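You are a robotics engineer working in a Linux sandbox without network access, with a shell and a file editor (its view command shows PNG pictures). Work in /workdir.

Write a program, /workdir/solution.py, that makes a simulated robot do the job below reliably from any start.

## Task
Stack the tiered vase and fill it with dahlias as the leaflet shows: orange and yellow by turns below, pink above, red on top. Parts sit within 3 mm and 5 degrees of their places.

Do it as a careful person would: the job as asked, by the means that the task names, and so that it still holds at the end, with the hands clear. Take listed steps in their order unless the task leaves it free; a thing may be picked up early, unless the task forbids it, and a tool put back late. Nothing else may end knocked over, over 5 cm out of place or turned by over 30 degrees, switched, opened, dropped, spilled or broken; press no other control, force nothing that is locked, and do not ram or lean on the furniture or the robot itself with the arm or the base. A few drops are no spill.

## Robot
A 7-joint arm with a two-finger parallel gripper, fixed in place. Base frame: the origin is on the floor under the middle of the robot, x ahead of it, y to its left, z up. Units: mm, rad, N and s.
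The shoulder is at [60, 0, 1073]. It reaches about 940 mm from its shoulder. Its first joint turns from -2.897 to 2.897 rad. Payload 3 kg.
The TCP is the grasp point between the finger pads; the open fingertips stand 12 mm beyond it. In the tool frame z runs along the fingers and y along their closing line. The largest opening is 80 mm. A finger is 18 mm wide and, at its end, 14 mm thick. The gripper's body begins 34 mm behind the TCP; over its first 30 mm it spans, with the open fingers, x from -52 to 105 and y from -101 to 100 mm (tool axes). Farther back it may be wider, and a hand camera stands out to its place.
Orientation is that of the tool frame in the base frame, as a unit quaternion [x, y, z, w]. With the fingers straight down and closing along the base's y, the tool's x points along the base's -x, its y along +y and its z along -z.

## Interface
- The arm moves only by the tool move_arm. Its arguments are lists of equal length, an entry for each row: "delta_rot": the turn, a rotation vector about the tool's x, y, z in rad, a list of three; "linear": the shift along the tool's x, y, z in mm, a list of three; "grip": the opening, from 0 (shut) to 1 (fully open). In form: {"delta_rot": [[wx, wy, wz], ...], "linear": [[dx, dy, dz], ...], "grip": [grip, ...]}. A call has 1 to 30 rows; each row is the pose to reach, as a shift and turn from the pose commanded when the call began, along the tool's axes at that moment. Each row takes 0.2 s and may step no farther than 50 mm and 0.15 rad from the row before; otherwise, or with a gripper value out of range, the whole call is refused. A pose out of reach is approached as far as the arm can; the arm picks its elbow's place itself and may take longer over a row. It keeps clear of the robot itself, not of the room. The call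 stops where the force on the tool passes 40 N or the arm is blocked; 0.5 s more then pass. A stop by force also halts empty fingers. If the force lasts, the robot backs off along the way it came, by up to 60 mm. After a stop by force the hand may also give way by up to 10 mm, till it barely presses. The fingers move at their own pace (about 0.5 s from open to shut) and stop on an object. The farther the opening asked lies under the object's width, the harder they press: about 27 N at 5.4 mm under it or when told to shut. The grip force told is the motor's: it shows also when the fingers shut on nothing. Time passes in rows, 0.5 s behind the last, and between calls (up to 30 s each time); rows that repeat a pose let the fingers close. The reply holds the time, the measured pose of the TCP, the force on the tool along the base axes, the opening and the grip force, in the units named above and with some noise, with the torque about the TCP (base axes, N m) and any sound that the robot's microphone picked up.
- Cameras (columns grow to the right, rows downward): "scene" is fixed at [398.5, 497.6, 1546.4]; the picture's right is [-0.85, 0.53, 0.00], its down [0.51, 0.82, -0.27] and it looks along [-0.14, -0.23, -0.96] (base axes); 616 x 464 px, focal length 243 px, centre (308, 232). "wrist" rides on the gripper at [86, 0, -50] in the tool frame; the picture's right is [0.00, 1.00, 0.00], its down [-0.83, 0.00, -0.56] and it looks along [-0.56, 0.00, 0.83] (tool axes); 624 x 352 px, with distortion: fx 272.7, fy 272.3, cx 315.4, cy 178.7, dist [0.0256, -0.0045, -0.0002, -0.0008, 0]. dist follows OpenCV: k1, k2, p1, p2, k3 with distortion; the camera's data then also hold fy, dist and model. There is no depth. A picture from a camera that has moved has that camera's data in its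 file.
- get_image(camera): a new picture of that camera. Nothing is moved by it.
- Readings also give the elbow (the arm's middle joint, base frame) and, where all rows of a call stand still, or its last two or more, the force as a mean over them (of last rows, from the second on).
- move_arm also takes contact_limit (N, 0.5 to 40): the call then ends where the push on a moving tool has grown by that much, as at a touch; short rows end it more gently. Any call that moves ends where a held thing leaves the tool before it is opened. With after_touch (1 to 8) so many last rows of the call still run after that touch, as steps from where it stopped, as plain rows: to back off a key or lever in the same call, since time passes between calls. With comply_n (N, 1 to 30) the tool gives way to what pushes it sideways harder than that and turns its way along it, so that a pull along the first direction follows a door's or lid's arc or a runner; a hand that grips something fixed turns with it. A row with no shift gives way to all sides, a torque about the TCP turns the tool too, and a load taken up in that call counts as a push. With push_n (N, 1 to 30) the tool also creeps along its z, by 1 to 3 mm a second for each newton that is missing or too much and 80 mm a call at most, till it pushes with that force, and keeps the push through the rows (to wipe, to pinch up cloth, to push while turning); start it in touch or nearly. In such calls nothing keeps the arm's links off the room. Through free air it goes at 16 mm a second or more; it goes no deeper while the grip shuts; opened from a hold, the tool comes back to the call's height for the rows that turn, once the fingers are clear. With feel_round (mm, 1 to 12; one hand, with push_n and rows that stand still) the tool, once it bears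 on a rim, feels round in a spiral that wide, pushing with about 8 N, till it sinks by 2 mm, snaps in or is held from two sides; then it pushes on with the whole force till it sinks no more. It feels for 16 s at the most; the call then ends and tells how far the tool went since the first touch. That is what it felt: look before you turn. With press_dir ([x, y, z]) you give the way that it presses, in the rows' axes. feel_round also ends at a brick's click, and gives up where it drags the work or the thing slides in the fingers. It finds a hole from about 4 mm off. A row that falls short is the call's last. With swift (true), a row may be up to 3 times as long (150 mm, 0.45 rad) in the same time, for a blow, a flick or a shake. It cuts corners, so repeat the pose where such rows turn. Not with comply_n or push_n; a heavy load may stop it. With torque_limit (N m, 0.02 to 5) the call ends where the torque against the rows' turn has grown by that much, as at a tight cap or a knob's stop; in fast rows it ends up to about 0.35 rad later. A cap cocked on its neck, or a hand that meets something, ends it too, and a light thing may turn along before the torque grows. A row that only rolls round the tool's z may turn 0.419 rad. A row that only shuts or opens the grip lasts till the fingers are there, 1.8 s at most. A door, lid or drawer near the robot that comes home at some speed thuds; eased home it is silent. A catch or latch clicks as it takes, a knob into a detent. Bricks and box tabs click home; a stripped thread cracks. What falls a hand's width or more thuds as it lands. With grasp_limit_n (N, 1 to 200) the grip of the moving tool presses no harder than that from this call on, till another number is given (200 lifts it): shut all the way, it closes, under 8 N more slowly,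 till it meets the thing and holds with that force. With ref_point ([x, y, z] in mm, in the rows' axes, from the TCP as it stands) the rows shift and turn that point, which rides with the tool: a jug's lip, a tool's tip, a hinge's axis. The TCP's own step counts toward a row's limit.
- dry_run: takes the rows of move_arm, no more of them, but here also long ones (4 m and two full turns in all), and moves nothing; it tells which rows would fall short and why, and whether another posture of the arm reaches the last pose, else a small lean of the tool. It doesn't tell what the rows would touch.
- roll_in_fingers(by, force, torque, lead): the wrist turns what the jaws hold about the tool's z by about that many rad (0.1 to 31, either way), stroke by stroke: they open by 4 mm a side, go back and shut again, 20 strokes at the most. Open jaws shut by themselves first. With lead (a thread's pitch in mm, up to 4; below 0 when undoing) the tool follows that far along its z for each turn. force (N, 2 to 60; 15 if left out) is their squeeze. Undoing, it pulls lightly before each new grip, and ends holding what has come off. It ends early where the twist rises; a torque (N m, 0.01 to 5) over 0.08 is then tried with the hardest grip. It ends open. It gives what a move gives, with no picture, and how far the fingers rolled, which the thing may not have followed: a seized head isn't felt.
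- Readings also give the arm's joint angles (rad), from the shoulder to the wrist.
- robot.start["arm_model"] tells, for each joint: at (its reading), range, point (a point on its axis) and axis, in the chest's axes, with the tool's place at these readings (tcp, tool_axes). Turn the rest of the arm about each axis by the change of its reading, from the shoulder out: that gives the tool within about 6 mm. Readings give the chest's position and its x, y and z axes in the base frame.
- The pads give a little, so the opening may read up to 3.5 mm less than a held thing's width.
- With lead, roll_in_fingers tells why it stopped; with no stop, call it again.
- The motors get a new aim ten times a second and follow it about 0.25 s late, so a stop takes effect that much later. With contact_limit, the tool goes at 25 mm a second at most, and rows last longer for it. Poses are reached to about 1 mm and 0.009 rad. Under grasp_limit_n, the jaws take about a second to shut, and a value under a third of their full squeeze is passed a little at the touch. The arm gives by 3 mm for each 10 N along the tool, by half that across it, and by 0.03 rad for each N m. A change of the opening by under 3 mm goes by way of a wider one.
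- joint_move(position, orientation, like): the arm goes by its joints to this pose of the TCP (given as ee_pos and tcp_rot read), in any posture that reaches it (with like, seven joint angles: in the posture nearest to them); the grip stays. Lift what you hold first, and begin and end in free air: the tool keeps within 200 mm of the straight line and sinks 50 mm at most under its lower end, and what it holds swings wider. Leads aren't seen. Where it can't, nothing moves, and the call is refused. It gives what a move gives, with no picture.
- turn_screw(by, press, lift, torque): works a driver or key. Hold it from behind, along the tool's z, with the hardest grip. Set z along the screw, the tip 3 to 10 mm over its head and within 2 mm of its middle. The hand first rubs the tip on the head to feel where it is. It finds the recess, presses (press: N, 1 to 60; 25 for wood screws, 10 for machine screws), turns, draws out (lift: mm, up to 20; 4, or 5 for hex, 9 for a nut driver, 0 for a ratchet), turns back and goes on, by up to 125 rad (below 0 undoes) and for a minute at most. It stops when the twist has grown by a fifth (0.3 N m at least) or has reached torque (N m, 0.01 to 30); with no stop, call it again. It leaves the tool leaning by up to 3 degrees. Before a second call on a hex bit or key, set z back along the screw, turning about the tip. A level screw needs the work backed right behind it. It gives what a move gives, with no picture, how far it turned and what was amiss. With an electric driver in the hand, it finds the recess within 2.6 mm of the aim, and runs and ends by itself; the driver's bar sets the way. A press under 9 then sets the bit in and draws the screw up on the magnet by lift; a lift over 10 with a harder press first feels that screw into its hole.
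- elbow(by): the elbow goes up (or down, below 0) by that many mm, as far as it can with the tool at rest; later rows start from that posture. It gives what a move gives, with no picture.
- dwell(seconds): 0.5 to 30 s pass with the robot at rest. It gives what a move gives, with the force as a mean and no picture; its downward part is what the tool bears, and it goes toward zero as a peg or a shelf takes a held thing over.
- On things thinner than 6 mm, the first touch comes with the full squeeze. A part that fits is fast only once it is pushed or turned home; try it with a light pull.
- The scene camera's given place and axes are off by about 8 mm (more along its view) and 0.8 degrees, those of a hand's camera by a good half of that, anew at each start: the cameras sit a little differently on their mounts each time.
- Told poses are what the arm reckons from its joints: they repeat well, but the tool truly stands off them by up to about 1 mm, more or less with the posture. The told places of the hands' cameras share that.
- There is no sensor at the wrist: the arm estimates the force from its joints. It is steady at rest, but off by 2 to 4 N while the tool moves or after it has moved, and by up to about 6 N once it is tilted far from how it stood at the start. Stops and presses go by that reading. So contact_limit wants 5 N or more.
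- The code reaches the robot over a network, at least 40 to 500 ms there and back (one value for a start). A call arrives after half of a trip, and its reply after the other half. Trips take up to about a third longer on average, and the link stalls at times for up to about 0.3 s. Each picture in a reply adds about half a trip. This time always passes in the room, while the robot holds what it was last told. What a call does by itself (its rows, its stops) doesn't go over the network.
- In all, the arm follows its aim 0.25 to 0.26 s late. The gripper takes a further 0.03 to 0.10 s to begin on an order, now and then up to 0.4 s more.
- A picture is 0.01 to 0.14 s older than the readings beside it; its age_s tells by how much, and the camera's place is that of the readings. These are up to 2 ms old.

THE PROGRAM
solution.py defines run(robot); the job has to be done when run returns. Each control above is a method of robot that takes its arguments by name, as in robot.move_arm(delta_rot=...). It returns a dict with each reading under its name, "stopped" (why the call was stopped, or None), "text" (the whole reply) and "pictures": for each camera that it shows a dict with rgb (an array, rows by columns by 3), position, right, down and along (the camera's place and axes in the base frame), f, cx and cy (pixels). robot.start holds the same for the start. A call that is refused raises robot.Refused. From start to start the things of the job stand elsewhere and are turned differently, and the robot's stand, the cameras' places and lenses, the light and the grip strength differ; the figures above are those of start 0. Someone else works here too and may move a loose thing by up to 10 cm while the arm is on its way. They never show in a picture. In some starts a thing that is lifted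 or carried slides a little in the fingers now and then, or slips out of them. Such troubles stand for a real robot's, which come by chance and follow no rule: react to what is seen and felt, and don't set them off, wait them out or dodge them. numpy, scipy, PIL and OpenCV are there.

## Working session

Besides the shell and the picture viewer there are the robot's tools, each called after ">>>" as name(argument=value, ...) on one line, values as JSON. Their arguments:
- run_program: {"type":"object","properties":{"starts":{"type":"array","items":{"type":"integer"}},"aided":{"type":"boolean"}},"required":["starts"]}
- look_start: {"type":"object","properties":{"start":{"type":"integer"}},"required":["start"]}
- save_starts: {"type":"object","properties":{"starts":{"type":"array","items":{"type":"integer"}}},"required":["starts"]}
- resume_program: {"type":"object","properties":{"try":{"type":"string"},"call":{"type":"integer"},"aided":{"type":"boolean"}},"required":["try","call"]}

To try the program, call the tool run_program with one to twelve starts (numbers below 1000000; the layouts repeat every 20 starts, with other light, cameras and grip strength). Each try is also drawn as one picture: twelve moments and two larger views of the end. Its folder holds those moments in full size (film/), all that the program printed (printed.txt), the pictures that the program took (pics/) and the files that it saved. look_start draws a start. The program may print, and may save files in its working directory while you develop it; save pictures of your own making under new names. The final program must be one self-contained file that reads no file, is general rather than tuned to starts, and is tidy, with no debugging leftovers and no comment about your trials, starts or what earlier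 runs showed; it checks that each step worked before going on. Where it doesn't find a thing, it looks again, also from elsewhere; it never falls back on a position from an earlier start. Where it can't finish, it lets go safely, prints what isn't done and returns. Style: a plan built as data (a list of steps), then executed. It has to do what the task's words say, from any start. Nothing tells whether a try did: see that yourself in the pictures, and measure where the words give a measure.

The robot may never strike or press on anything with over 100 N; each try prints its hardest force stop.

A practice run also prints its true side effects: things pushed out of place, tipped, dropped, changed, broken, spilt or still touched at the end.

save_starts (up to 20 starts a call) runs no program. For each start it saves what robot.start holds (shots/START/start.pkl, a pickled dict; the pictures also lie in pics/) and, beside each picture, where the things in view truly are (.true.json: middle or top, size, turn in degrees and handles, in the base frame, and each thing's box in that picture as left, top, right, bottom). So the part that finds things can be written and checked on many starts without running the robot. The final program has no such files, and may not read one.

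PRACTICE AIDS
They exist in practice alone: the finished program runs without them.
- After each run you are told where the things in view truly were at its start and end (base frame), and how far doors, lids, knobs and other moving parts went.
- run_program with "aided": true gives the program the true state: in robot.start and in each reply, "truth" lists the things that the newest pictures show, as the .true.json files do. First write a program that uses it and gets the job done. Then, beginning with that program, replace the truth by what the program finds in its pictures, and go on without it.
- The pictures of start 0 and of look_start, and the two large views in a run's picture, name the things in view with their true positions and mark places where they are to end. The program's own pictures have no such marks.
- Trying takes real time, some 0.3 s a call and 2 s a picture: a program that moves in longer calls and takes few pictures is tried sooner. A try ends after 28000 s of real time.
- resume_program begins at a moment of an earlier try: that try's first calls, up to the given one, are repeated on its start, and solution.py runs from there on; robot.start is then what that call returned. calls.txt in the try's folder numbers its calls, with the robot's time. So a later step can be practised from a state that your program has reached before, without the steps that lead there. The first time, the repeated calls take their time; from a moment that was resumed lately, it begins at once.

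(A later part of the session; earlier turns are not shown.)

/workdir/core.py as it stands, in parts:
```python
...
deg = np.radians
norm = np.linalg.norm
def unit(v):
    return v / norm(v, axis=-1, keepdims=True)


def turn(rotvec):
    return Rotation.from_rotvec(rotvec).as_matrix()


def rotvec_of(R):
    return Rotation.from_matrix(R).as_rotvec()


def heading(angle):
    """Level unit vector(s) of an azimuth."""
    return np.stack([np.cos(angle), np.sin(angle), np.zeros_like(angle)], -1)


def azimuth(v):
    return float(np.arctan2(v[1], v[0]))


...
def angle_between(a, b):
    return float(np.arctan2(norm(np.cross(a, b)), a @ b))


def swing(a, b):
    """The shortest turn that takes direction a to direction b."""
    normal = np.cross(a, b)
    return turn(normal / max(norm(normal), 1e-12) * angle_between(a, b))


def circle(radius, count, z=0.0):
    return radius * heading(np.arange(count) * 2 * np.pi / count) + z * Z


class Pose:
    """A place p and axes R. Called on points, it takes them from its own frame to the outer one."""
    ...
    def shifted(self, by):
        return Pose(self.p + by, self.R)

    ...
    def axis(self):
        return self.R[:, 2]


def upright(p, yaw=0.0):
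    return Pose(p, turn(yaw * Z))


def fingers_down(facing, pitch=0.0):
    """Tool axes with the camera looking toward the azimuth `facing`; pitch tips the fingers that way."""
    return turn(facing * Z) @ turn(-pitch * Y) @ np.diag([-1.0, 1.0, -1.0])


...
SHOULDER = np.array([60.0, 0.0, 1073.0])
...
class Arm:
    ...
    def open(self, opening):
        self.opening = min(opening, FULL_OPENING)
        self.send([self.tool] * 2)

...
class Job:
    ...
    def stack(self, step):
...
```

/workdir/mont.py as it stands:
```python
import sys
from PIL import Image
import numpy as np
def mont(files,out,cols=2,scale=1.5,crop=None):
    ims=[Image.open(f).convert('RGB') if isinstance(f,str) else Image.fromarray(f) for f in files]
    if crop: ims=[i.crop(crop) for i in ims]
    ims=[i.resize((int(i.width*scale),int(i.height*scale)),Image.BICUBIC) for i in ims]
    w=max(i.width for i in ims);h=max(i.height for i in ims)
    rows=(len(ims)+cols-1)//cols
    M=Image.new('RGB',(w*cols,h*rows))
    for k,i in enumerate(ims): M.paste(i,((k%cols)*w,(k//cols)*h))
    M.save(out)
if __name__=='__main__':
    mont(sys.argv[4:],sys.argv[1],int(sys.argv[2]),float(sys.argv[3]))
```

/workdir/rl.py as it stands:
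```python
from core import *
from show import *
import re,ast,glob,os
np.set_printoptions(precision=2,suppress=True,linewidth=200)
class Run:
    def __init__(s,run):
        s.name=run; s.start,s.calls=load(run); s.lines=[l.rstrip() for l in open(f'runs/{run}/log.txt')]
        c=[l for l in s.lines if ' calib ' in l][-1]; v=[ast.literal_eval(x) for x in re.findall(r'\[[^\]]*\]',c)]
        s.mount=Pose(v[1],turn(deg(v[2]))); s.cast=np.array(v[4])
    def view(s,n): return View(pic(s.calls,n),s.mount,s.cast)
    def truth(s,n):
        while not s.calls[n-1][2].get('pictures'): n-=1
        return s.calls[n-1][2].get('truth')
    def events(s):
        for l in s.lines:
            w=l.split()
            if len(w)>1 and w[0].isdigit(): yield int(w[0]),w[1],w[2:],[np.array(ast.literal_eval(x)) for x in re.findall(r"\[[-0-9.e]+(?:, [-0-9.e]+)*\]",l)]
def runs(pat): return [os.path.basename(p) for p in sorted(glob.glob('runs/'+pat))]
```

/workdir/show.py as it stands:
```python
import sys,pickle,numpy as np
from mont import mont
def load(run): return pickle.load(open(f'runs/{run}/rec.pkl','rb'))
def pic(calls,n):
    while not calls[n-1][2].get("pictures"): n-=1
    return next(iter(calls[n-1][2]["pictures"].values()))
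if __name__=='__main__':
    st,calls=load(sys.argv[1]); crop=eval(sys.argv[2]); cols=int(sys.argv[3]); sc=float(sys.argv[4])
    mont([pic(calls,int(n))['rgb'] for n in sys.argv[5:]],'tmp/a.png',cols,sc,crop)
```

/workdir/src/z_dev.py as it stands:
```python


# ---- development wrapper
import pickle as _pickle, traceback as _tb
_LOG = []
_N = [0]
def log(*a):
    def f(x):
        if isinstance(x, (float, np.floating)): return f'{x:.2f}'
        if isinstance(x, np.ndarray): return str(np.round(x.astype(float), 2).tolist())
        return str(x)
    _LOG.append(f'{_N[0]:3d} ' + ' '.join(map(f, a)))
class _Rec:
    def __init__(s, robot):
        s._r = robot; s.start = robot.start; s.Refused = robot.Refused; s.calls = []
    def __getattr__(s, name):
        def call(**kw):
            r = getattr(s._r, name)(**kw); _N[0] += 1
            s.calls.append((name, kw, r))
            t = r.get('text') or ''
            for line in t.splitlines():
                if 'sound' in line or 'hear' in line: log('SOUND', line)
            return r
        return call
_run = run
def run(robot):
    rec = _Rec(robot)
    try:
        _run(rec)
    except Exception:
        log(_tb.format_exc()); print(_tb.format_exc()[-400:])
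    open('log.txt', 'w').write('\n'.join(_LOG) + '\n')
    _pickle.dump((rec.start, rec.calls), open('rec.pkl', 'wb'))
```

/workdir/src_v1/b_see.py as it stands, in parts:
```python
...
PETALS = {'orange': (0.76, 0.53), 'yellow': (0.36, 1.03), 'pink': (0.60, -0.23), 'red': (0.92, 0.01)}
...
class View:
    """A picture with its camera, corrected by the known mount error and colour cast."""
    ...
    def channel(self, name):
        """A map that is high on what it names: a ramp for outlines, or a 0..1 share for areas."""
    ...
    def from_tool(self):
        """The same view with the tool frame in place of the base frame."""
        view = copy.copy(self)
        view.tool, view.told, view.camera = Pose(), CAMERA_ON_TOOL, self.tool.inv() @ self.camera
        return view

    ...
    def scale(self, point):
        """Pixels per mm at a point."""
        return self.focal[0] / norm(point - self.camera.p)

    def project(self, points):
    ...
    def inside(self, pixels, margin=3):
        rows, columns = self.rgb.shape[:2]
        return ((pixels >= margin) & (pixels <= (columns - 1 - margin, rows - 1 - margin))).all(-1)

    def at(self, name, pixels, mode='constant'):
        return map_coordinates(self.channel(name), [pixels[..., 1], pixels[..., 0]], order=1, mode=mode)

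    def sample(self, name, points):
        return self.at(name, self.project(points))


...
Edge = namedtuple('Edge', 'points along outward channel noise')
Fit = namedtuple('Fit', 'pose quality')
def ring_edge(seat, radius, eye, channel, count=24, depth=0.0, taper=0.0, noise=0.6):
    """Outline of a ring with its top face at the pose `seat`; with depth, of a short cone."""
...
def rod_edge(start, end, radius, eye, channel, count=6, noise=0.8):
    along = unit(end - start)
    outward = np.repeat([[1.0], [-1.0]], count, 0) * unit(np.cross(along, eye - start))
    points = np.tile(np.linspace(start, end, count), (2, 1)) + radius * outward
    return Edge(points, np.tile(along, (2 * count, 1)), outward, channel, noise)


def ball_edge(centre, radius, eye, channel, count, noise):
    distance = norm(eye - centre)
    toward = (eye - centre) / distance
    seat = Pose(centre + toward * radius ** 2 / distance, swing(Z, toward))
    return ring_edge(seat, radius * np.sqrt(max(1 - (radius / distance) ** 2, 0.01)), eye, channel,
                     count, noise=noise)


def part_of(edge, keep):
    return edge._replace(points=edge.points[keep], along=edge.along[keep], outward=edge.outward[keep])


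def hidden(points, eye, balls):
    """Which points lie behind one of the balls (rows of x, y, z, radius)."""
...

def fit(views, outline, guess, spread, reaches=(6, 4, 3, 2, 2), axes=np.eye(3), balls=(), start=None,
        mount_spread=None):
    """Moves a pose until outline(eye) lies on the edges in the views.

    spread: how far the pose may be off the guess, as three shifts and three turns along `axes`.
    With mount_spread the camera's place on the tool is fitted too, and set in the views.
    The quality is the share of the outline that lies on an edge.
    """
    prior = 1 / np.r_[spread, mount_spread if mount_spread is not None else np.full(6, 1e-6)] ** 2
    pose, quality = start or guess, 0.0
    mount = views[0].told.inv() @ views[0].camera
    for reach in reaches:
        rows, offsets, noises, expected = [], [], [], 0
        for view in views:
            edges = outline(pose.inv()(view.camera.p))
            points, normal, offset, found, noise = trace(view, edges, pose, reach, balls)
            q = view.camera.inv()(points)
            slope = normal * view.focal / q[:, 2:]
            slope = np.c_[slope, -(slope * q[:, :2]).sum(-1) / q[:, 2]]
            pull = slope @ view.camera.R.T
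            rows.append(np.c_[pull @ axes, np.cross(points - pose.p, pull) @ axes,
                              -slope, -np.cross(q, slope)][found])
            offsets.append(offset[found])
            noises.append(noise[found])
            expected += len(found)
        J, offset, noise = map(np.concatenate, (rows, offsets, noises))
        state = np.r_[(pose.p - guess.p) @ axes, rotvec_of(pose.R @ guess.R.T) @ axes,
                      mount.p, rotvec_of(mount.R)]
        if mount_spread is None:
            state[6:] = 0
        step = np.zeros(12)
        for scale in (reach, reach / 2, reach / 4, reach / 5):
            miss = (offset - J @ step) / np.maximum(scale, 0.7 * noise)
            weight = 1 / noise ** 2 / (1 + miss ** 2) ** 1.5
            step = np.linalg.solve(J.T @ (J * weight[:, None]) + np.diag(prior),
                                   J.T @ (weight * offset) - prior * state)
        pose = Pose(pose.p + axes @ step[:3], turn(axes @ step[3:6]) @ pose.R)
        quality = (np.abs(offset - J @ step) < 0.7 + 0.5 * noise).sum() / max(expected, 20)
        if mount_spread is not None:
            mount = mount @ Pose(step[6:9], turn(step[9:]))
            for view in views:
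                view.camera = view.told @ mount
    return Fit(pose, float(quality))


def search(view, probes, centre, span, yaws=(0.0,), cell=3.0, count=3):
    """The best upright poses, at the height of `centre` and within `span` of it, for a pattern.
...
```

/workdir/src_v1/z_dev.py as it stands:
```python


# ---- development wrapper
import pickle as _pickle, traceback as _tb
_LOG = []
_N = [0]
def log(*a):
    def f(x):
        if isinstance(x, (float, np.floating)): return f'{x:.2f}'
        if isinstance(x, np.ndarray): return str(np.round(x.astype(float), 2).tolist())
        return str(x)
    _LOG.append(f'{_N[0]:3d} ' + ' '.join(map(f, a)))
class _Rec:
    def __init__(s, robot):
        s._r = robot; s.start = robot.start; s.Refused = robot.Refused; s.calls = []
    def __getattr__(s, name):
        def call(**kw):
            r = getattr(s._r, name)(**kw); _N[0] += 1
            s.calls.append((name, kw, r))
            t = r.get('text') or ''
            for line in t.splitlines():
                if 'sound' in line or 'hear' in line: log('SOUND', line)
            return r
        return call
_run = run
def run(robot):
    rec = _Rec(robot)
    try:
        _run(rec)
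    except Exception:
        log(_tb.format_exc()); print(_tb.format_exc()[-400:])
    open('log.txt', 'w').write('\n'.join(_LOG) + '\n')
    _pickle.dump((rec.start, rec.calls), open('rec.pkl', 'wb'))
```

View /workdir/tmp/a.png

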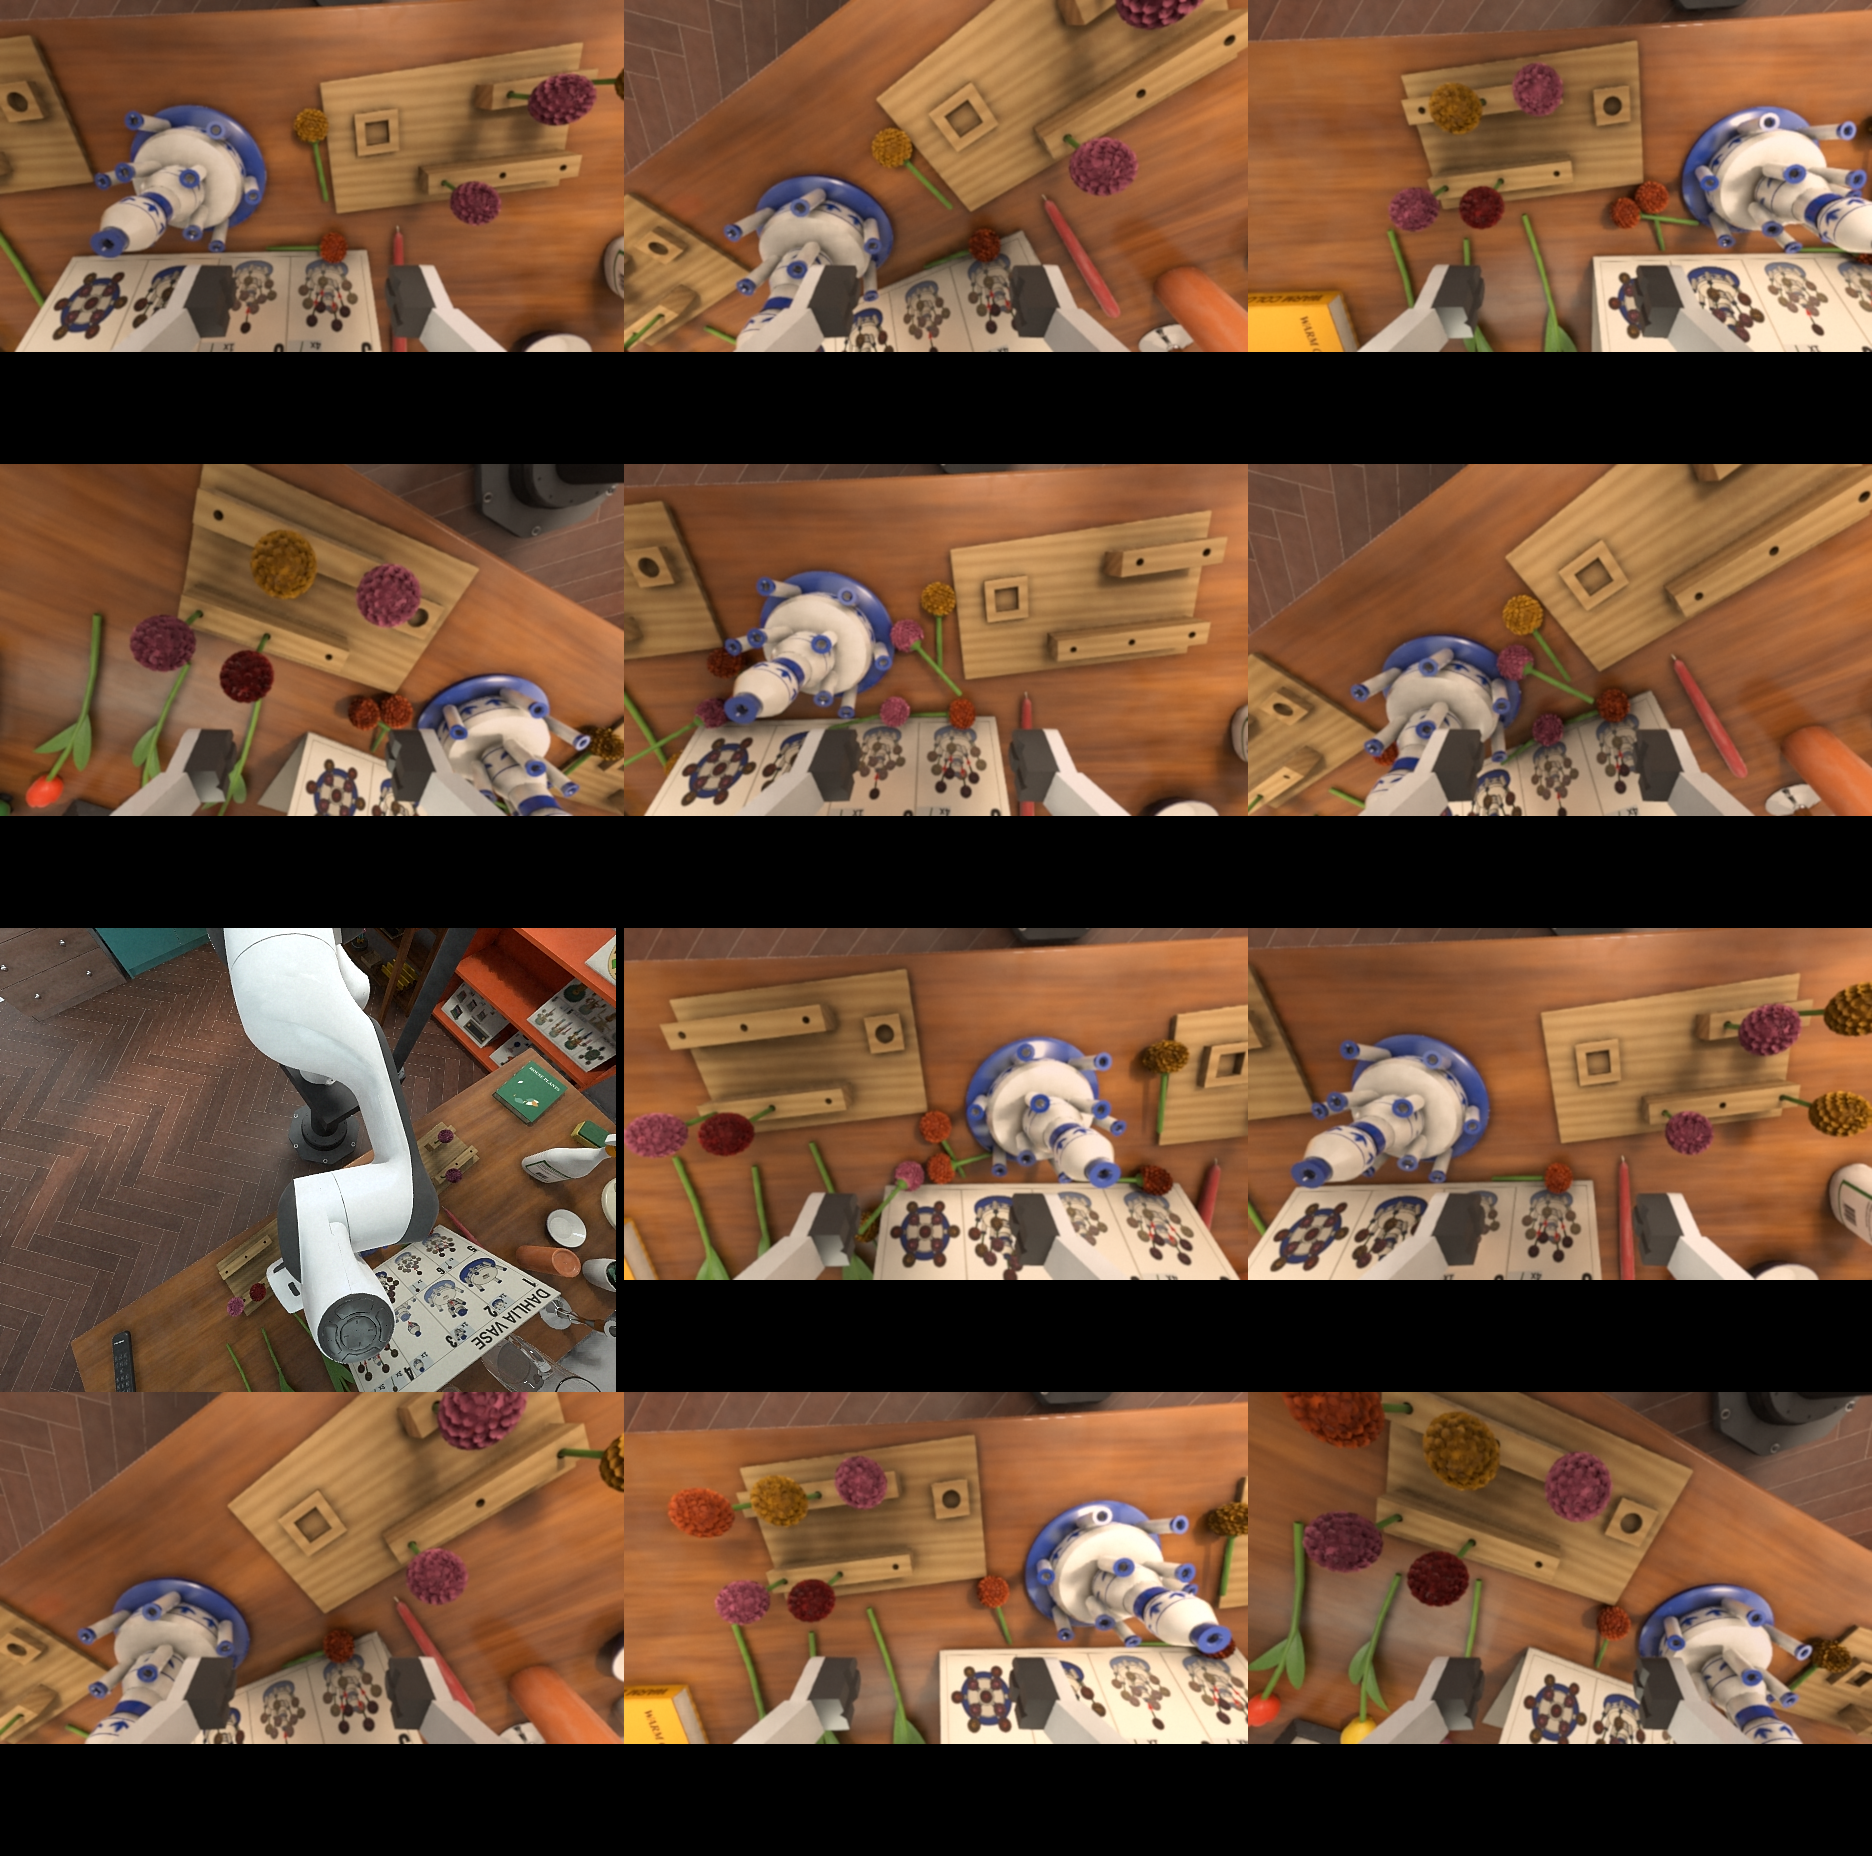

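```bash
cd /workdir && cat > src/c_parts.py <<'EOF'

# ----------------------------------------------------------------------------- the parts
#
# A kind of part has: an outline as seen from an eye; balls that stand for its bulk; the grips (tool
# poses in its frame) in which the camera sees its tip; and the rolls that leave it looking the same.

TABLE = 760.0
RACK_FLOOR, HEAD_IN_RACK, HEAD_IN_HOLDER = TABLE + 9.0, TABLE + 109.0, TABLE + 37.5
HEAD_RADIUS, STEM_RADIUS, STEM_LENGTH = 20.5, 2.6, 98.0     # the length: head's middle to tip
ANY_ROLL = deg(np.arange(0, 360, 10))


def standing(shift, rise=0.4, yaw=0.2):
    """The spread of a pose that is known to stand level."""
    return shift, shift, rise, 0.002, 0.002, yaw


def spout_mouths(count, first, radius, height, lean):
    return [Pose(radius * heading(a) + height * Z, turn(a * Z) @ turn(lean * Y))
            for a in first + np.arange(count) * 2 * np.pi / count]


def spout_edges(mouths, eye):
    rims = [ring_edge(m, 9.25, eye, 'blue edge', depth=5.0, taper=1.9) for m in mouths]
    return rims + [rod_edge(m(-11 * Z), m(-26 * Z), 7.9, eye, 'white edge', 4, 1.2) for m in mouths]


def rim_probes(mouths):
    return np.vstack([m.p + circle(6.5, 4) for m in mouths])


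class Vase:
    """The bottom tier; its origin is on the table, and its x runs through a spout and squares the hole."""
    name = 'vase'
    stacked = Pose()
    mouths = spout_mouths(6, 0.0, 81.2, 63.4, deg(17.2))
    face, socket, bore = 52.3, 12.0, 44.4       # the top's height; the depths of its hole and of the spouts
    yaws = deg(np.arange(0, 60, 4))
    probes = [(circle(73, 24, 9), 'blue', 1.0), (circle(40, 16, face), 'white', 0.7),
              (rim_probes(mouths), 'blue', 0.5), (circle(104, 24, 2), 'blue', -1.0),
              (circle(104, 24, 2), 'white', -0.7), (circle(45, 16, face), 'blue', -0.7)]
    balls = np.vstack([np.c_[circle(33, 8, 26), np.full(8, 27.0)]] + [[*m(-6 * Z), 9.5] for m in mouths]
                      + [[*m(-24 * Z), 8.5] for m in mouths] + [np.c_[circle(74, 24, 2), np.full(24, 11.0)]])

    @classmethod
    def outline(cls, eye):
        foot = ring_edge(Pose(8 * Z), 85.2, eye, 'blue edge', 72, noise=0.8)
        behind_body = hidden(foot.points, eye, cls.balls[:14])
        return spout_edges(cls.mouths, eye) + [part_of(foot, ~behind_body)]

    @classmethod
    def square_hole(cls, eye):
        sides = [turn(k * np.pi / 2 * Z) for k in range(4)]
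        line = np.linspace((13.15, -9, cls.face), (13.15, 9, cls.face), 10)
        return [Edge(line @ R.T, np.tile(R[:, 1], (10, 1)), np.tile(-R[:, 0], (10, 1)), 'white edge', 0.6)
                for R in sides]


class SpoutedTier:
    """The middle tier; its origin is at the bottom of its square peg."""
    name = 'spouted tier'
    stacked = Pose((Vase.face - Vase.socket) * Z)
    mouths = spout_mouths(4, deg(45), 41.76, 62.3, deg(14))
    face, socket, bore = 84.0, 10.0, 37.8
    tip, width, squeeze = 0 * Z, 36.0, 25.0
    grips, rolls = [Pose(74 * Z, fingers_down(0.0))], ANY_ROLL[::9]
    yaws = deg(np.arange(0, 90, 6))
    probes = [(circle(14.5, 12, face), 'blue', 1.0), (rim_probes(mouths), 'blue', 1.0),
              (circle(22, 12, 50), 'white', 0.4), (circle(62, 16, 30), 'white', -0.7),
              (circle(62, 16, 62), 'blue', -1.0), (circle(38, 4, 62), 'blue', -0.5)]
    balls = np.array([[0, 0, 24, 23], [0, 0, 45, 24], [0, 0, 68, 19]] + [[*m(-6 * Z), 9.5] for m in mouths])

    @classmethod
    def outline(cls, eye):
        top = Pose(cls.face * Z)
        hole = ring_edge(top, 10.77, eye, 'blue edge', 36)
        hole = part_of(hole._replace(outward=-hole.outward), hole.outward @ eye > 0)
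        edges = [part_of(e, ~hidden(e.points, eye, cls.balls[:3])) for e in spout_edges(cls.mouths, eye)]
        return edges + [ring_edge(top, 18.0, eye, 'blue edge', 48, depth=10.0), hole]


class TopTier:
    """The little bottle on top; its origin is at the bottom of its round peg."""
    name = 'top tier'
    stacked = SpoutedTier.stacked.shifted((SpoutedTier.face - SpoutedTier.socket) * Z)
    face, bore = 58.0, 41.0
    mouths = [Pose(face * Z)]
    tip, width, squeeze = 0 * Z, 42.0, 20.0
    grips, rolls = [Pose(28 * Z, fingers_down(0.0))], ANY_ROLL
    yaws = (0.0,)
    probes = [(circle(8, 8, face), 'blue', 1.0), (circle(17, 12, 33), 'white', 0.9),
              (circle(31, 16, 26), 'white', -0.8), (circle(24, 16, 50), 'blue', -1.0)]
    balls = np.array([[0, 0, 26, 21.5], [0, 0, 50, 12], [0, 0, 9, 10]])

    @classmethod
    def outline(cls, eye):
        collar = ring_edge(Pose(cls.face * Z), 11.0, eye, 'blue edge', 32)
        belly = ring_edge(Pose(33.5 * Z), 21.2, eye, 'white edge', 48, depth=15.5)
        return [collar, part_of(belly, ~hidden(belly.points, eye, cls.balls[1:2]))]


class Dahlia:
    """A flower of one colour; its origin is in the middle of its head, and its stem runs down z."""
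    tip, width, squeeze = -STEM_LENGTH * Z, 40.0, 12.0
    grips = [Pose(R=fingers_down(0.0, pitch)) for pitch in deg([0, 8, -8, 16, -16, 24, -24, 32, 40])]
    rolls = ANY_ROLL
    balls = np.array([[0, 0, 0, HEAD_RADIUS]] + [[0, 0, -s, 4] for s in range(24, 99, 7)], float)

    def __init__(self, colour):
        self.colour, self.name = colour, colour + ' dahlia'

    def outline(self, eye):
        return [ball_edge(0 * Z, HEAD_RADIUS - 0.2, eye, self.colour, 40, 1 + 500 / norm(eye))]

    def held_head(self, eye):
        edge = ball_edge(0 * Z, HEAD_RADIUS, eye, self.colour, 60, 3.0)
        return [part_of(edge, edge.outward[:, 2] < -0.3)]

    def held_outline(self, eye):
        end = ball_edge(self.tip + STEM_RADIUS * Z, STEM_RADIUS, eye, 'green', 20, 0.7)
        stem = rod_edge(-36 * Z, self.tip + 4 * Z, STEM_RADIUS, eye, 'green', 14)
        return self.held_head(eye) + [stem, part_of(end, end.outward[:, 2] < -0.25)]


DAHLIAS = {colour: Dahlia(colour) for colour in PETALS}


# ----------------------------------------------------------------------------- finding them

def find_leaflet(view, vase, behind):
    """The leaflet's foot: a pose on that line, opposite the vase, with x to the right and y to the back."""
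    backs = heading(behind + deg(np.arange(-60, 60.1, 1.0)))
    rights = np.cross(backs, Z)
    distances = np.arange(90, 300, 2.0)
    points = (vase + distances[:, None, None, None] * backs[:, None]
              + np.linspace(-150, 150, 31)[:, None] * rights[:, None])
    white = view.sample('white', points).mean(-1)
    rise = white[8:-2] + white[10:] - white[4:-6] - white[:-10]
    i, j = np.unravel_index(rise.argmax(), rise.shape)
    return upright(vase + distances[i + 6] * backs[j], azimuth(rights[j]))


def find_tier(view, other, tier, centre, span, balls):
    """The best fit of a tier that stands upright near `centre` and shows in both views."""
    fits = [fit([view, other], tier.outline, pose, standing(20, 6), (8, 6, 4, 3, 2, 2), balls)
            for score, pose in search(view, tier.probes, centre, span, tier.yaws) if score > 0.5]
    return max(fits, key=lambda found: found.quality, default=Fit(None, 0.0))


def head_scores(view, colour, spots):
    """How well a head of that colour at each of the spots would match the picture."""
    toward = unit(view.camera.p - spots)
    across = unit(np.cross(toward, view.camera.R[:, 0]))
    facing_axes = np.stack([across, np.cross(toward, across), toward], 1)

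    def share(radius, count):
        return view.sample(colour, spots[:, None] + circle(radius, count) @ facing_axes).mean(-1)

    return 0.3 * share(9, 6) + 0.7 * share(17, 14) - 0.8 * share(25, 14)


def find_heads(view, others, dahlia, known, balls):
    """The heads of one colour, besides the known ones, that show in `view` and in one of the others."""
    rows, columns = np.nonzero(view.channel(dahlia.colour)[::3, ::3] > 0.6)
    rays = np.c_[(3 * np.c_[columns, rows] - view.centre) / view.focal, np.ones(len(rows))] @ view.camera.R.T
    drops = np.arange(TABLE + 19, min(TABLE + 245, view.camera.p[2] - 60), 6) - view.camera.p[2]
    spots = (view.camera.p + (rays / np.minimum(rays[:, 2:], -0.1))[:, None] * drops[:, None]).reshape(-1, 3)
    spots = spots[head_scores(view, dahlia.colour, spots) > 0.45]
    views = [view] + others
    scores = np.array([head_scores(v, dahlia.colour, spots) for v in views])

    def rule_out(head):
        for v, row in zip(views, scores):
            row[norm(np.cross(unit(spots - v.camera.p), head - v.camera.p), axis=-1) < 15] = 0

    for head in known:
        rule_out(head)
    heads = []
    while len(spots) and (both := np.minimum(scores[0], scores[1:].max(0))).max() > 0.45:
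        best = both.argmax()
        pair = [view, others[scores[1:, best].argmax()]]
        reaches = np.ceil(np.array([6, 4, 3, 2.5]) * view.scale(spots[best]))
        around = balls[norm(balls[:, :3] - spots[best], axis=-1) > 15]
        head = fit(pair, dahlia.outline, Pose(spots[best]), standing(15, 15, 1e-3), reaches, around)
        middle = head.pose(np.vstack([circle(radius, 16) for radius in (4, 8, 12)]))
        shade = np.mean([v.shade(middle) for v in pair], axis=0)
        log('    head', dahlia.colour, both.max(), head.quality, head.pose.p, shade)  #DEV
        scores[0, norm(spots - spots[best], axis=-1) < 25] = 0
        if head.quality > 0.65 and min(PETALS, key=lambda name: norm(shade - PETALS[name])) == dahlia.colour:
            heads.append(head.pose.p)
            rule_out(head.pose.p)
    return heads


def find_stem(views, head, balls):
    """The pose of a fallen dahlia whose head is known: its stem lies the way that is green in all views."""
    sines = np.linspace(max(-1.0, (TABLE - head[2]) / STEM_LENGTH), 1.0, 4000)
    ways = np.sqrt(1 - sines ** 2)[:, None] * heading(2.39996 * np.arange(4000)) + sines[:, None] * Z
    points = head + ways[:, None] * np.linspace(26, STEM_LENGTH - 3, 12)[:, None]
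    balls = np.vstack([balls, [*head, HEAD_RADIUS]])
    score = 0.0
    for view in views:
        pixels = view.project(points)
        shows = view.inside(pixels) & ~hidden(points.reshape(-1, 3), view.camera.p, balls).reshape(len(ways), -1)
        score = score + ((view.at('green', pixels) - 0.3) * shows).mean(-1)
    log('    stem', score.max(), ways[score.argmax()])  #DEV
    return Pose(head, swing(-Z, ways[score.argmax()]))


def same_hold(before, now):
    """Whether the petals of a held dahlia lie alike in two views."""
    column, row = np.rint(now.project(now.tool(12 * X + 4 * Z))).astype(int)
    for left in (column - 36, column):
        patch = before.channel('grain')[row - 28:row + 28, left:left + 36]
        match = cv2.matchTemplate(now.channel('grain')[row - 29:row + 29, left - 1:left + 37], patch,
                                  cv2.TM_CCOEFF_NORMED)
        lines = np.array([match[1], match[:, 1]])
        shift = 0.5 * (lines[:, 0] - lines[:, 2]) / np.minimum(lines @ (1, -2, 1), -1e-6)
        if match[1, 1] < 0.45 or np.abs(shift).max() > 0.45:
            return False
    return True


def held_dahlia(views, dahlia, guess):
    """Measures a dahlia in the tool frame, from views in which it has not moved in the fingers."""
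    views = [view.from_tool() for view in views]
    head = fit(views, dahlia.held_head, guess, (1.0, 0.5, 6, 1e-3, 1e-3, 1e-3), (24, 12, 6)).pose.p
    grid = np.meshgrid(deg(np.arange(-24, 24.1, 0.6)), deg(np.arange(-45, 45.1, 1.0)), 0.0)
    leans = turn(np.stack(grid, -1).reshape(-1, 3))
    downs = -leans @ guess.axis
    side = unit(np.cross(downs, views[0].camera.p - head))[:, None]

    def green(first, last, aside=0.0):
        pixels = views[0].project(head + downs[:, None] * np.linspace(first, last, 6)[:, None] + aside * side)
        return np.mean([view.at('green', pixels).mean(-1) for view in views], axis=0)

    end = STEM_LENGTH
    score = (green(34, 80, 1.5) + green(34, 80, -1.5) - 0.4 * (green(45, end, 5.5) + green(45, end, -5.5))
             + green(end - 9, end - 2) - green(end + 3, end + 10) + 2 * (downs @ -guess.axis - 1))
    start = Pose(head, leans[score.argmax()] @ guess.R)
    return fit(views, dahlia.held_outline, guess, (0.7, 0.5, 6, 0.3, 0.5, 1e-3), (4, 3, 2, 2), start=start)

EOF
python - <<'EOF'
import re
s=open('/workdir/src/b_see.py').read()
s=s.replace("reaches=(6, 4, 3, 2, 2), axes=np.eye(3), balls=(), start=None,\n        mount_spread=None):","reaches, balls=(), start=None, mount_spread=None):")
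s=s.replace("as three shifts and three turns along `axes`.","as three shifts and three turns.\n    reaches: how many pixels far edges are looked for, round by round. balls: what may hide them.")
s=s.replace("""np.c_[pull @ axes, np.cross(points - pose.p, pull) @ axes,
                              -slope, -np.cross(q, slope)][found])""","""np.c_[pull, np.cross(points - pose.p, pull), -slope, -np.cross(q, slope)][found])""")
s=s.replace("""np.r_[(pose.p - guess.p) @ axes, rotvec_of(pose.R @ guess.R.T) @ axes,
                      mount.p, rotvec_of(mount.R)]""","""np.r_[pose.p - guess.p, rotvec_of(pose.R @ guess.R.T), mount.p, rotvec_of(mount.R)]""")
s=s.replace("Pose(pose.p + axes @ step[:3], turn(axes @ step[3:6]) @ pose.R)","Pose(pose.p + step[:3], turn(step[3:6]) @ pose.R)")
open('/workdir/src/b_see.py','w').write(s)
EOF
cat > mkcore.py <<'EOF'
import sys
src=''.join(open(f'src/{n}.py').read() for n in sys.argv[1:])
open('core.py','w').write(src+"\nSHOULDER=np.array([60.,0,1073])\ndef run(r): pass\n"+open('src/z_dev.py').read())
EOF
python mkcore.py a_geo b_see c_parts
cat > t18.py <<'EOF'
# first sighting + leaflet
from rl import *
for name in runs('009*')+runs('010*')+runs('011*')+runs('012*')+runs('014*'):
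    st,calls=load(name)
    idx=[i+1 for i,c in enumerate(calls) if c[0]=='get_image' and 'wrist' in c[2]['pictures']]
    v=View(pic(calls,idx[0]))
    aim=v.camera.p+v.camera.R[:,2]*(TABLE-v.camera.p[2])/v.camera.R[2,2]
    pk=search(v,Vase.probes,aim,350,Vase.yaws,count=4)
    L=find_leaflet(v,pk[0][1].p,azimuth(pk[0][1].p-SHOULDER))
    s=''
    try:
        r=Run(name); v2=r.view(idx[0]); c=[a for n,w,_,a in r.events() if w=='calib'][0][0]
        L2=find_leaflet(v2,np.r_[c[:2],TABLE],azimuth(c-SHOULDER)); s=f'err {(pk[0][1].p-c).round()} L2 {np.degrees(azimuth(L2.R[:,1])):.0f} {norm((L2.p-c)[:2]):.0f}'
        T=[t for c_ in calls[:12] for t in c_[2].get('truth') or [] if t['name']=='leaflet']
        if T: s+=f" true {T[0]['yaw']+90} {(np.array(T[0]['centre'])-c)@L2.R[:,1]-96.5:.0f}"
    except IndexError: pass
    print(name,np.array([p[0] for p in pk]),f'L {np.degrees(azimuth(L.R[:,1])):.0f} {norm(L.p-pk[0][1].p):.0f}',s)
EOF
python t18.py
```

```text
009_start0 [1.34 0.86 0.62 0.53] L 89 134 err [ 3. -9.  0.] L2 88 126 true 89.0 122
009_start1 [1.58 0.71 0.6  0.59] L 46 162 err [ 4. -0. -0.] L2 47 162 true 47.0 156
009_start2 [1.53 0.64 0.59 0.54] L 88 124 err [ 4. -6. -1.] L2 88 126 true 89.0 124
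009_start3 [1.58 0.89 0.69 0.53] L 46 114 err [8. 2. 1.] L2 46 120 true 46.0 118
009_start4 [1.56 0.64 0.63 0.6 ] L 87 162 err [ 0.  2. -0.] L2 88 158 true 88.0 156
009_start5 [1.47 0.85 0.69 0.58] L 92 160 err [3. 4. 1.] L2 92 168 true 92.0 165
010_start10 [1.57 0.65 0.63 0.58] L 89 142 err [-6. -1.  0.] L2 88 144 true 88.0 142
010_start11 [1.59 0.77 0.66 0.59] L 44 126 err [8. 0. 1.] L2 44 134 true 44.0 133
010_start6 [1.53 0.84 0.62 0.59] L 91 132 err [ 6. -7.  0.] L2 90 142 true 90.0 139
010_start7 [1.5  0.71 0.7  0.58] L 88 140 err [-2. -4.  0.] L2 88 140 true 88.0 139
010_start8 [1.53 0.66 0.61 0.53] L 85 128 err [ 5. -8.  0.] L2 86 126 true 86.0 124
010_start9 [1.6  0.8  0.6  0.59] L 89 138 err [6. 4. 0.] L2 88 148 true 88.0 145
011_start1012 [1.59 0.92 0.63 0.59] L 89 134 err [5. 6. 0.] L2 88 144
011_start2013 [1.48 0.82 0.64 0.58] L 89 154 err [-1. -6. -0.] L2 89 146
011_start3014 [1.62 0.68 0.58 0.58] L 44 156 err [-4.  4. -1.] L2 44 156
011_start4015 [1.5  0.62 0.58 0.58] L 88 142 err [ 3.  1. -0.] L2 87 140
011_start5016 [1.57 0.73 0.6  0.58] L -2 158 err [-8. -7.  0.] L2 -2 154
011_start6017 [1.55 0.61 0.6  0.56] L 45 162 err [-11.  -2.  -0.] L2 44 158
011_start7018 [1.51 0.6  0.58 0.56] L 88 122 err [ 2.  2. -0.] L2 87 122
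011_start8019 [1.5  0.65 0.6  0.59] L 87 190 err [ 2.  1. -0.] L2 88 188
012_start100 [1.47 0.65 0.59 0.57] L 89 128 err [-6. -1. -0.] L2 89 126
012_start1068 [1.55 0.79 0.66 0.6 ] L 86 118 err [-2.  6.  0.] L2 85 126
012_start1189 [1.54 0.85 0.68 0.58] L 88 144 err [8. 5. 0.] L2 88 148
012_start1310 [1.5  0.73 0.66 0.65] L 88 148 
012_start1431 [1.56 0.63 0.62 0.54] L 44 128 err [-3. -3. -0.] L2 44 134
012_start221 [1.56 0.65 0.57 0.56] L 46 162 err [ 1. -1.  0.] L2 46 160
012_start342 [1.5  0.76 0.67 0.57] L 89 126 err [-3. -0. -0.] L2 88 128
012_start463 [1.49 0.63 0.61 0.59] L 47 124 err [ 1. -6. -0.] L2 46 120
012_start584 [1.56 0.85 0.63 0.55] L 87 148 err [1. 8. 0.] L2 87 158
012_start705 [1.5  0.6  0.58 0.56] L 93 174 err [ 4. -3. -0.] L2 92 168
012_start826 [1.51 0.64 0.62 0.6 ] L 90 146 err [2. 2. 0.] L2 90 142
012_start947 [1.55 0.82 0.75 0.53] L 88 136 err [3. 5. 0.] L2 88 140
014_start0 [1.34 0.86 0.62 0.53] L 89 134 err [ 3. -9.  0.] L2 88 126 true 89.0 122
014_start1 [1.55 0.73 0.61 0.57] L 46 164 err [ 2. -1. -0.] L2 47 162 true 47.0 156
014_start16 [1.45 0.68 0.66 0.57] L -2 160 err [ 1. -5. -0.] L2 -1 154 true -2.0 151
014_start2 [1.54 0.65 0.63 0.55] L 88 126 err [ 4. -6. -1.] L2 88 126 true 89.0 124
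014_start4 [1.56 0.65 0.61 0.59] L 87 162 err [1. 2. 0.] L2 88 158 true 88.0 156
014_start5 [1.48 0.78 0.72 0.58] L 92 160 err [3. 3. 1.] L2 92 168 true 92.0 165
```

```bash
cd /workdir && cat > t19.py <<'EOF'
# stereo heads + stems on drop data
from rl import *
import core,time
from mont import mont
def balls_of(things):
    rows=[np.c_[p(k.balls[:,:3]),k.balls[:,3]] for k,p in things]
    return np.vstack(rows)
ims=[]
for name in runs('013*'):
    r=Run(name); c=[(a,w) for n,k,w,a in r.events() if k=='calib'][0]
    vase=upright(c[0][0],deg(float(c[1][4])))
    B=balls_of([(k,vase@k.stacked) for k in (Vase,SpoutedTier,TopTier)])
    for n,what,w,arr in r.events():
        if what!='drop': continue
        idx=[i+1 for i,c in enumerate(r.calls) if i>=n and c[1].get('camera')=='wrist'][:2]
        if len(idx)<2 or idx[1]>n+8: continue
        v1,v2=r.view(idx[0]),r.view(idx[1])
        T={}
        for k in idx:
            for t in r.calls[k-1][2]['truth']:
                if t['name'].endswith('dahlia'): T.setdefault(tuple(t['centre']),[]).append(t)
        t0=time.time(); out=[]; im=v2.rgb.clip(0,255).astype(np.uint8).copy()
        found=[]
        for col,d in DAHLIAS.items():
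            for h in find_heads(v2,[v1],d,[],B):
                if abs(h[2]-869)<6: P=Pose(h)
                else: P=find_stem([v1,v2],h,B)
                found.append((col,P))
                a,b=v2.project(P(np.array([0*Z,d.tip])))
                cv2.circle(im,tuple(a.astype(int).tolist()),int(21*v2.scale(h)),(255,255,255),1); cv2.line(im,tuple(a.astype(int).tolist()),tuple(b.astype(int).tolist()),(0,255,255),1)
        used=set()
        for col,P in found:
            cen=P(-39.5*Z)
            k=min(T,key=lambda k:norm(np.array(k)-cen)); t=T[k][0]; used.add(k)
            tilt=np.degrees(angle_between(P.axis,Z))
            if P.axis[2]<0.99 or norm(np.array(k)-cen)>5 or not t['name'].startswith(col): out.append(f"{col[:3]} z{P.p[2]:.0f} d{norm(np.array(k)-cen):.0f} tilt {tilt:.0f}/{t['tilt']}")
        miss=[f"MISS {T[k][0]['name'][:3]} t{T[k][0]['tilt']}" for k in T if k not in used and len(T[k])==2 and k[2]>700]
        print(name[4:],idx[1],f'{time.time()-t0:.1f}s',len(found),'; '.join(out+miss))
        cv2.putText(im,f'{name[9:]} {idx[1]}',(5,15),0,0.5,(255,255,255)); ims.append(im)
pickle.dump(ims,open('tmp/ims.pkl','wb'))
EOF
python t19.py
```

```text
start0 75 1.0s 3 ora z780 d1 tilt 78/80; MISS ora t3; MISS yel t3; MISS ora t3; MISS yel t3; MISS pin t3; MISS pin t3; MISS red t3
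start0 95 1.2s 3 ora z779 d2 tilt 80/80; yel z781 d3 tilt 84/90; MISS ora t3; MISS yel t3; MISS ora t3; MISS pin t3; MISS pin t3; MISS pin t3; MISS red t3
start0 115 1.0s 7 ora z784 d4 tilt 77/80; yel z778 d5 tilt 87/90; red z864 d8 tilt 0/3; MISS yel t3; MISS ora t80; MISS pin t3; MISS pin t3
start0 136 0.8s 4 ora z781 d1 tilt 78/80; yel z781 d2 tilt 88/90; pin z867 d6 tilt 0/6; MISS ora t80; MISS yel t3; MISS ora t3; MISS pin t3; MISS pin t3; MISS red t3
start0 157 0.9s 6 ora z782 d4 tilt 81/80; ora z783 d7 tilt 78/91; red z864 d7 tilt 0/3; MISS ora t80; MISS yel t90; MISS pin t6; MISS pin t3
start0 177 1.1s 6 ora z785 d6 tilt 78/80; ora z778 d8 tilt 81/87; yel z781 d2 tilt 89/90; red z865 d7 tilt 0/3; MISS ora t80; MISS yel t90; MISS pin t6; MISS pin t3
start0 197 1.0s 5 ora z785 d5 tilt 76/80; ora z780 d4 tilt 83/87; yel z778 d2 tilt 92/90; pin z779 d3 tilt 154/150; red z864 d8 tilt 0/3; MISS ora t80; MISS yel t90; MISS pin t6; MISS pin t3; MISS pin t3
start0 217 0.9s 4 ora z780 d2 tilt 79/80; yel z780 d2 tilt 90/90; pin z778 d10 tilt 79/90; MISS ora t80; MISS yel t90; MISS ora t87; MISS pin t3; MISS pin t150; MISS red t3
start0 237 1.0s 4 ora z780 d2 tilt 79/80; yel z783 d3 tilt 81/90; pin z780 d5 tilt 84/90; pin z781 d3 tilt 117/117; MISS ora t80; MISS yel t90; MISS ora t87; MISS pin t3; MISS pin t150; MISS red t3
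start1 75 0.8s 6 ora z778 d4 tilt 91/90; MISS yel t3; MISS ora t3; MISS yel t3; MISS pin t3; MISS pin t3
start1 96 0.8s 5 yel z783 d1 tilt 87/90; MISS ora t90; MISS yel t7; MISS ora t3; MISS pin t3; MISS pin t3; MISS red t3
start1 116 0.8s 3 yel z780 d2 tilt 89/90; MISS ora t90; MISS yel t3; MISS yel t7; MISS ora t3; MISS pin t3; MISS pin t3; MISS red t3
start1 136 0.9s 3 ora z783 d42 tilt 98/90; yel z780 d2 tilt 89/90; MISS yel t7; MISS ora t3; MISS pin t3; MISS pin t3; MISS pin t3; MISS red t3
start1 156 0.9s 6 ora z779 d2 tilt 91/90; ora z782 d1 tilt 97/98; MISS yel t90; MISS pin t3; MISS pin t3
start1 176 1.0s 6 ora z778 d3 tilt 91/90; ora z781 d3 tilt 96/98; yel z780 d71 tilt 82/90; MISS yel t90; MISS pin t3; MISS pin t3
start1 196 0.9s 5 ora z778 d4 tilt 91/90; ora z780 d3 tilt 98/98; yel z782 d73 tilt 81/90; MISS yel t90; MISS pin t3; MISS pin t3
start1 217 0.7s 3 yel z779 d3 tilt 89/90; pin z779 d2 tilt 80/80; MISS ora t90; MISS yel t90; MISS ora t98; MISS pin t3; MISS red t3
start1 237 0.8s 3 yel z780 d1 tilt 90/90; pin z779 d1 tilt 90/90; pin z780 d1 tilt 92/90; MISS ora t90; MISS yel t90; MISS ora t98; MISS pin t3; MISS red t3
start16 75 0.7s 3 MISS yel t3; MISS ora t3; MISS ora t3; MISS yel t3; MISS pin t3; MISS pin t3; MISS pin t3
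start16 96 0.7s 3 MISS yel t3
start16 116 0.7s 3 ora z781 d1 tilt 116/117; MISS yel t3
start16 136 0.8s 4 ora z781 d1 tilt 116/117; yel z788 d1 tilt 150/150
start16 157 0.7s 4 MISS yel t150; MISS ora t117; MISS ora t117; MISS pin t3; MISS pin t5
start16 177 0.9s 5 ora z779 d17 tilt 125/117; yel z779 d1 tilt 92/90; MISS yel t150; MISS ora t117; MISS pin t3; MISS pin t5
start16 197 0.8s 5 ora z786 d2 tilt 123/117; ora z779 d15 tilt 130/117; yel z781 d3 tilt 91/90; MISS yel t150; MISS pin t3; MISS pin t5
start16 217 0.9s 3 yel z789 d2 tilt 150/150; pin z781 d3 tilt 81/79; MISS ora t118; MISS yel t90; MISS ora t117
start16 237 0.8s 2 yel z779 d2 tilt 94/90; pin z781 d2 tilt 82/79; MISS ora t118; MISS ora t117; MISS pin t90
start2 75 0.9s 4 ora z778 d1 tilt 92/90; pin z867 d7 tilt 0/7; MISS ora t3; MISS yel t3; MISS yel t3; MISS ora t3; MISS pin t3; MISS pin t3; MISS red t3
start2 95 0.8s 3 ora z779 d3 tilt 89/90; pin z868 d6 tilt 0/7; MISS ora t3; MISS yel t3; MISS yel t3; MISS ora t3; MISS pin t3; MISS pin t3; MISS red t3
start2 115 0.8s 5 red z866 d7 tilt 0/7; MISS yel t3; MISS ora t90; MISS pin t7; MISS pin t3
start2 136 0.8s 3 ora z779 d2 tilt 90/90; pin z867 d6 tilt 0/7; MISS yel t3; MISS ora t3; MISS pin t3; MISS pin t5; MISS red t7
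start2 157 0.9s 5 ora z775 d3 tilt 95/90; red z866 d7 tilt 0/7; MISS ora t90; MISS pin t7; MISS pin t3
start2 177 0.9s 5 ora z779 d4 tilt 95/90; yel z785 d6 tilt 78/90; red z865 d8 tilt 0/7; MISS ora t90; MISS pin t7; MISS pin t3
start2 197 0.9s 5 ora z779 d2 tilt 89/90; yel z783 d7 tilt 79/90; pin z777 d2 tilt 81/76; red z866 d8 tilt 0/7; MISS ora t90; MISS pin t7; MISS pin t3
start2 217 0.6s 1 pin z868 d7 tilt 0/7; MISS ora t90; MISS yel t90; MISS ora t90; MISS pin t90; MISS pin t3; MISS pin t76; MISS red t7
start2 237 0.9s 4 ora z778 d1 tilt 92/90; pin z778 d3 tilt 82/76; pin z783 d3 tilt 150/150; pin z784 d2 tilt 87/90; MISS yel t90; MISS pin t3; MISS red t7
```

```bash
cd /workdir && python - <<'EOF'
import pickle
from mont import mont
ims=pickle.load(open('tmp/ims.pkl','rb'))
mont([ims[i] for i in (4,6,8,12,14,15,22,23,24,26,33,35)],'tmp/a.png',3,1.0,None)
EOF
```

```text
(no output)
```

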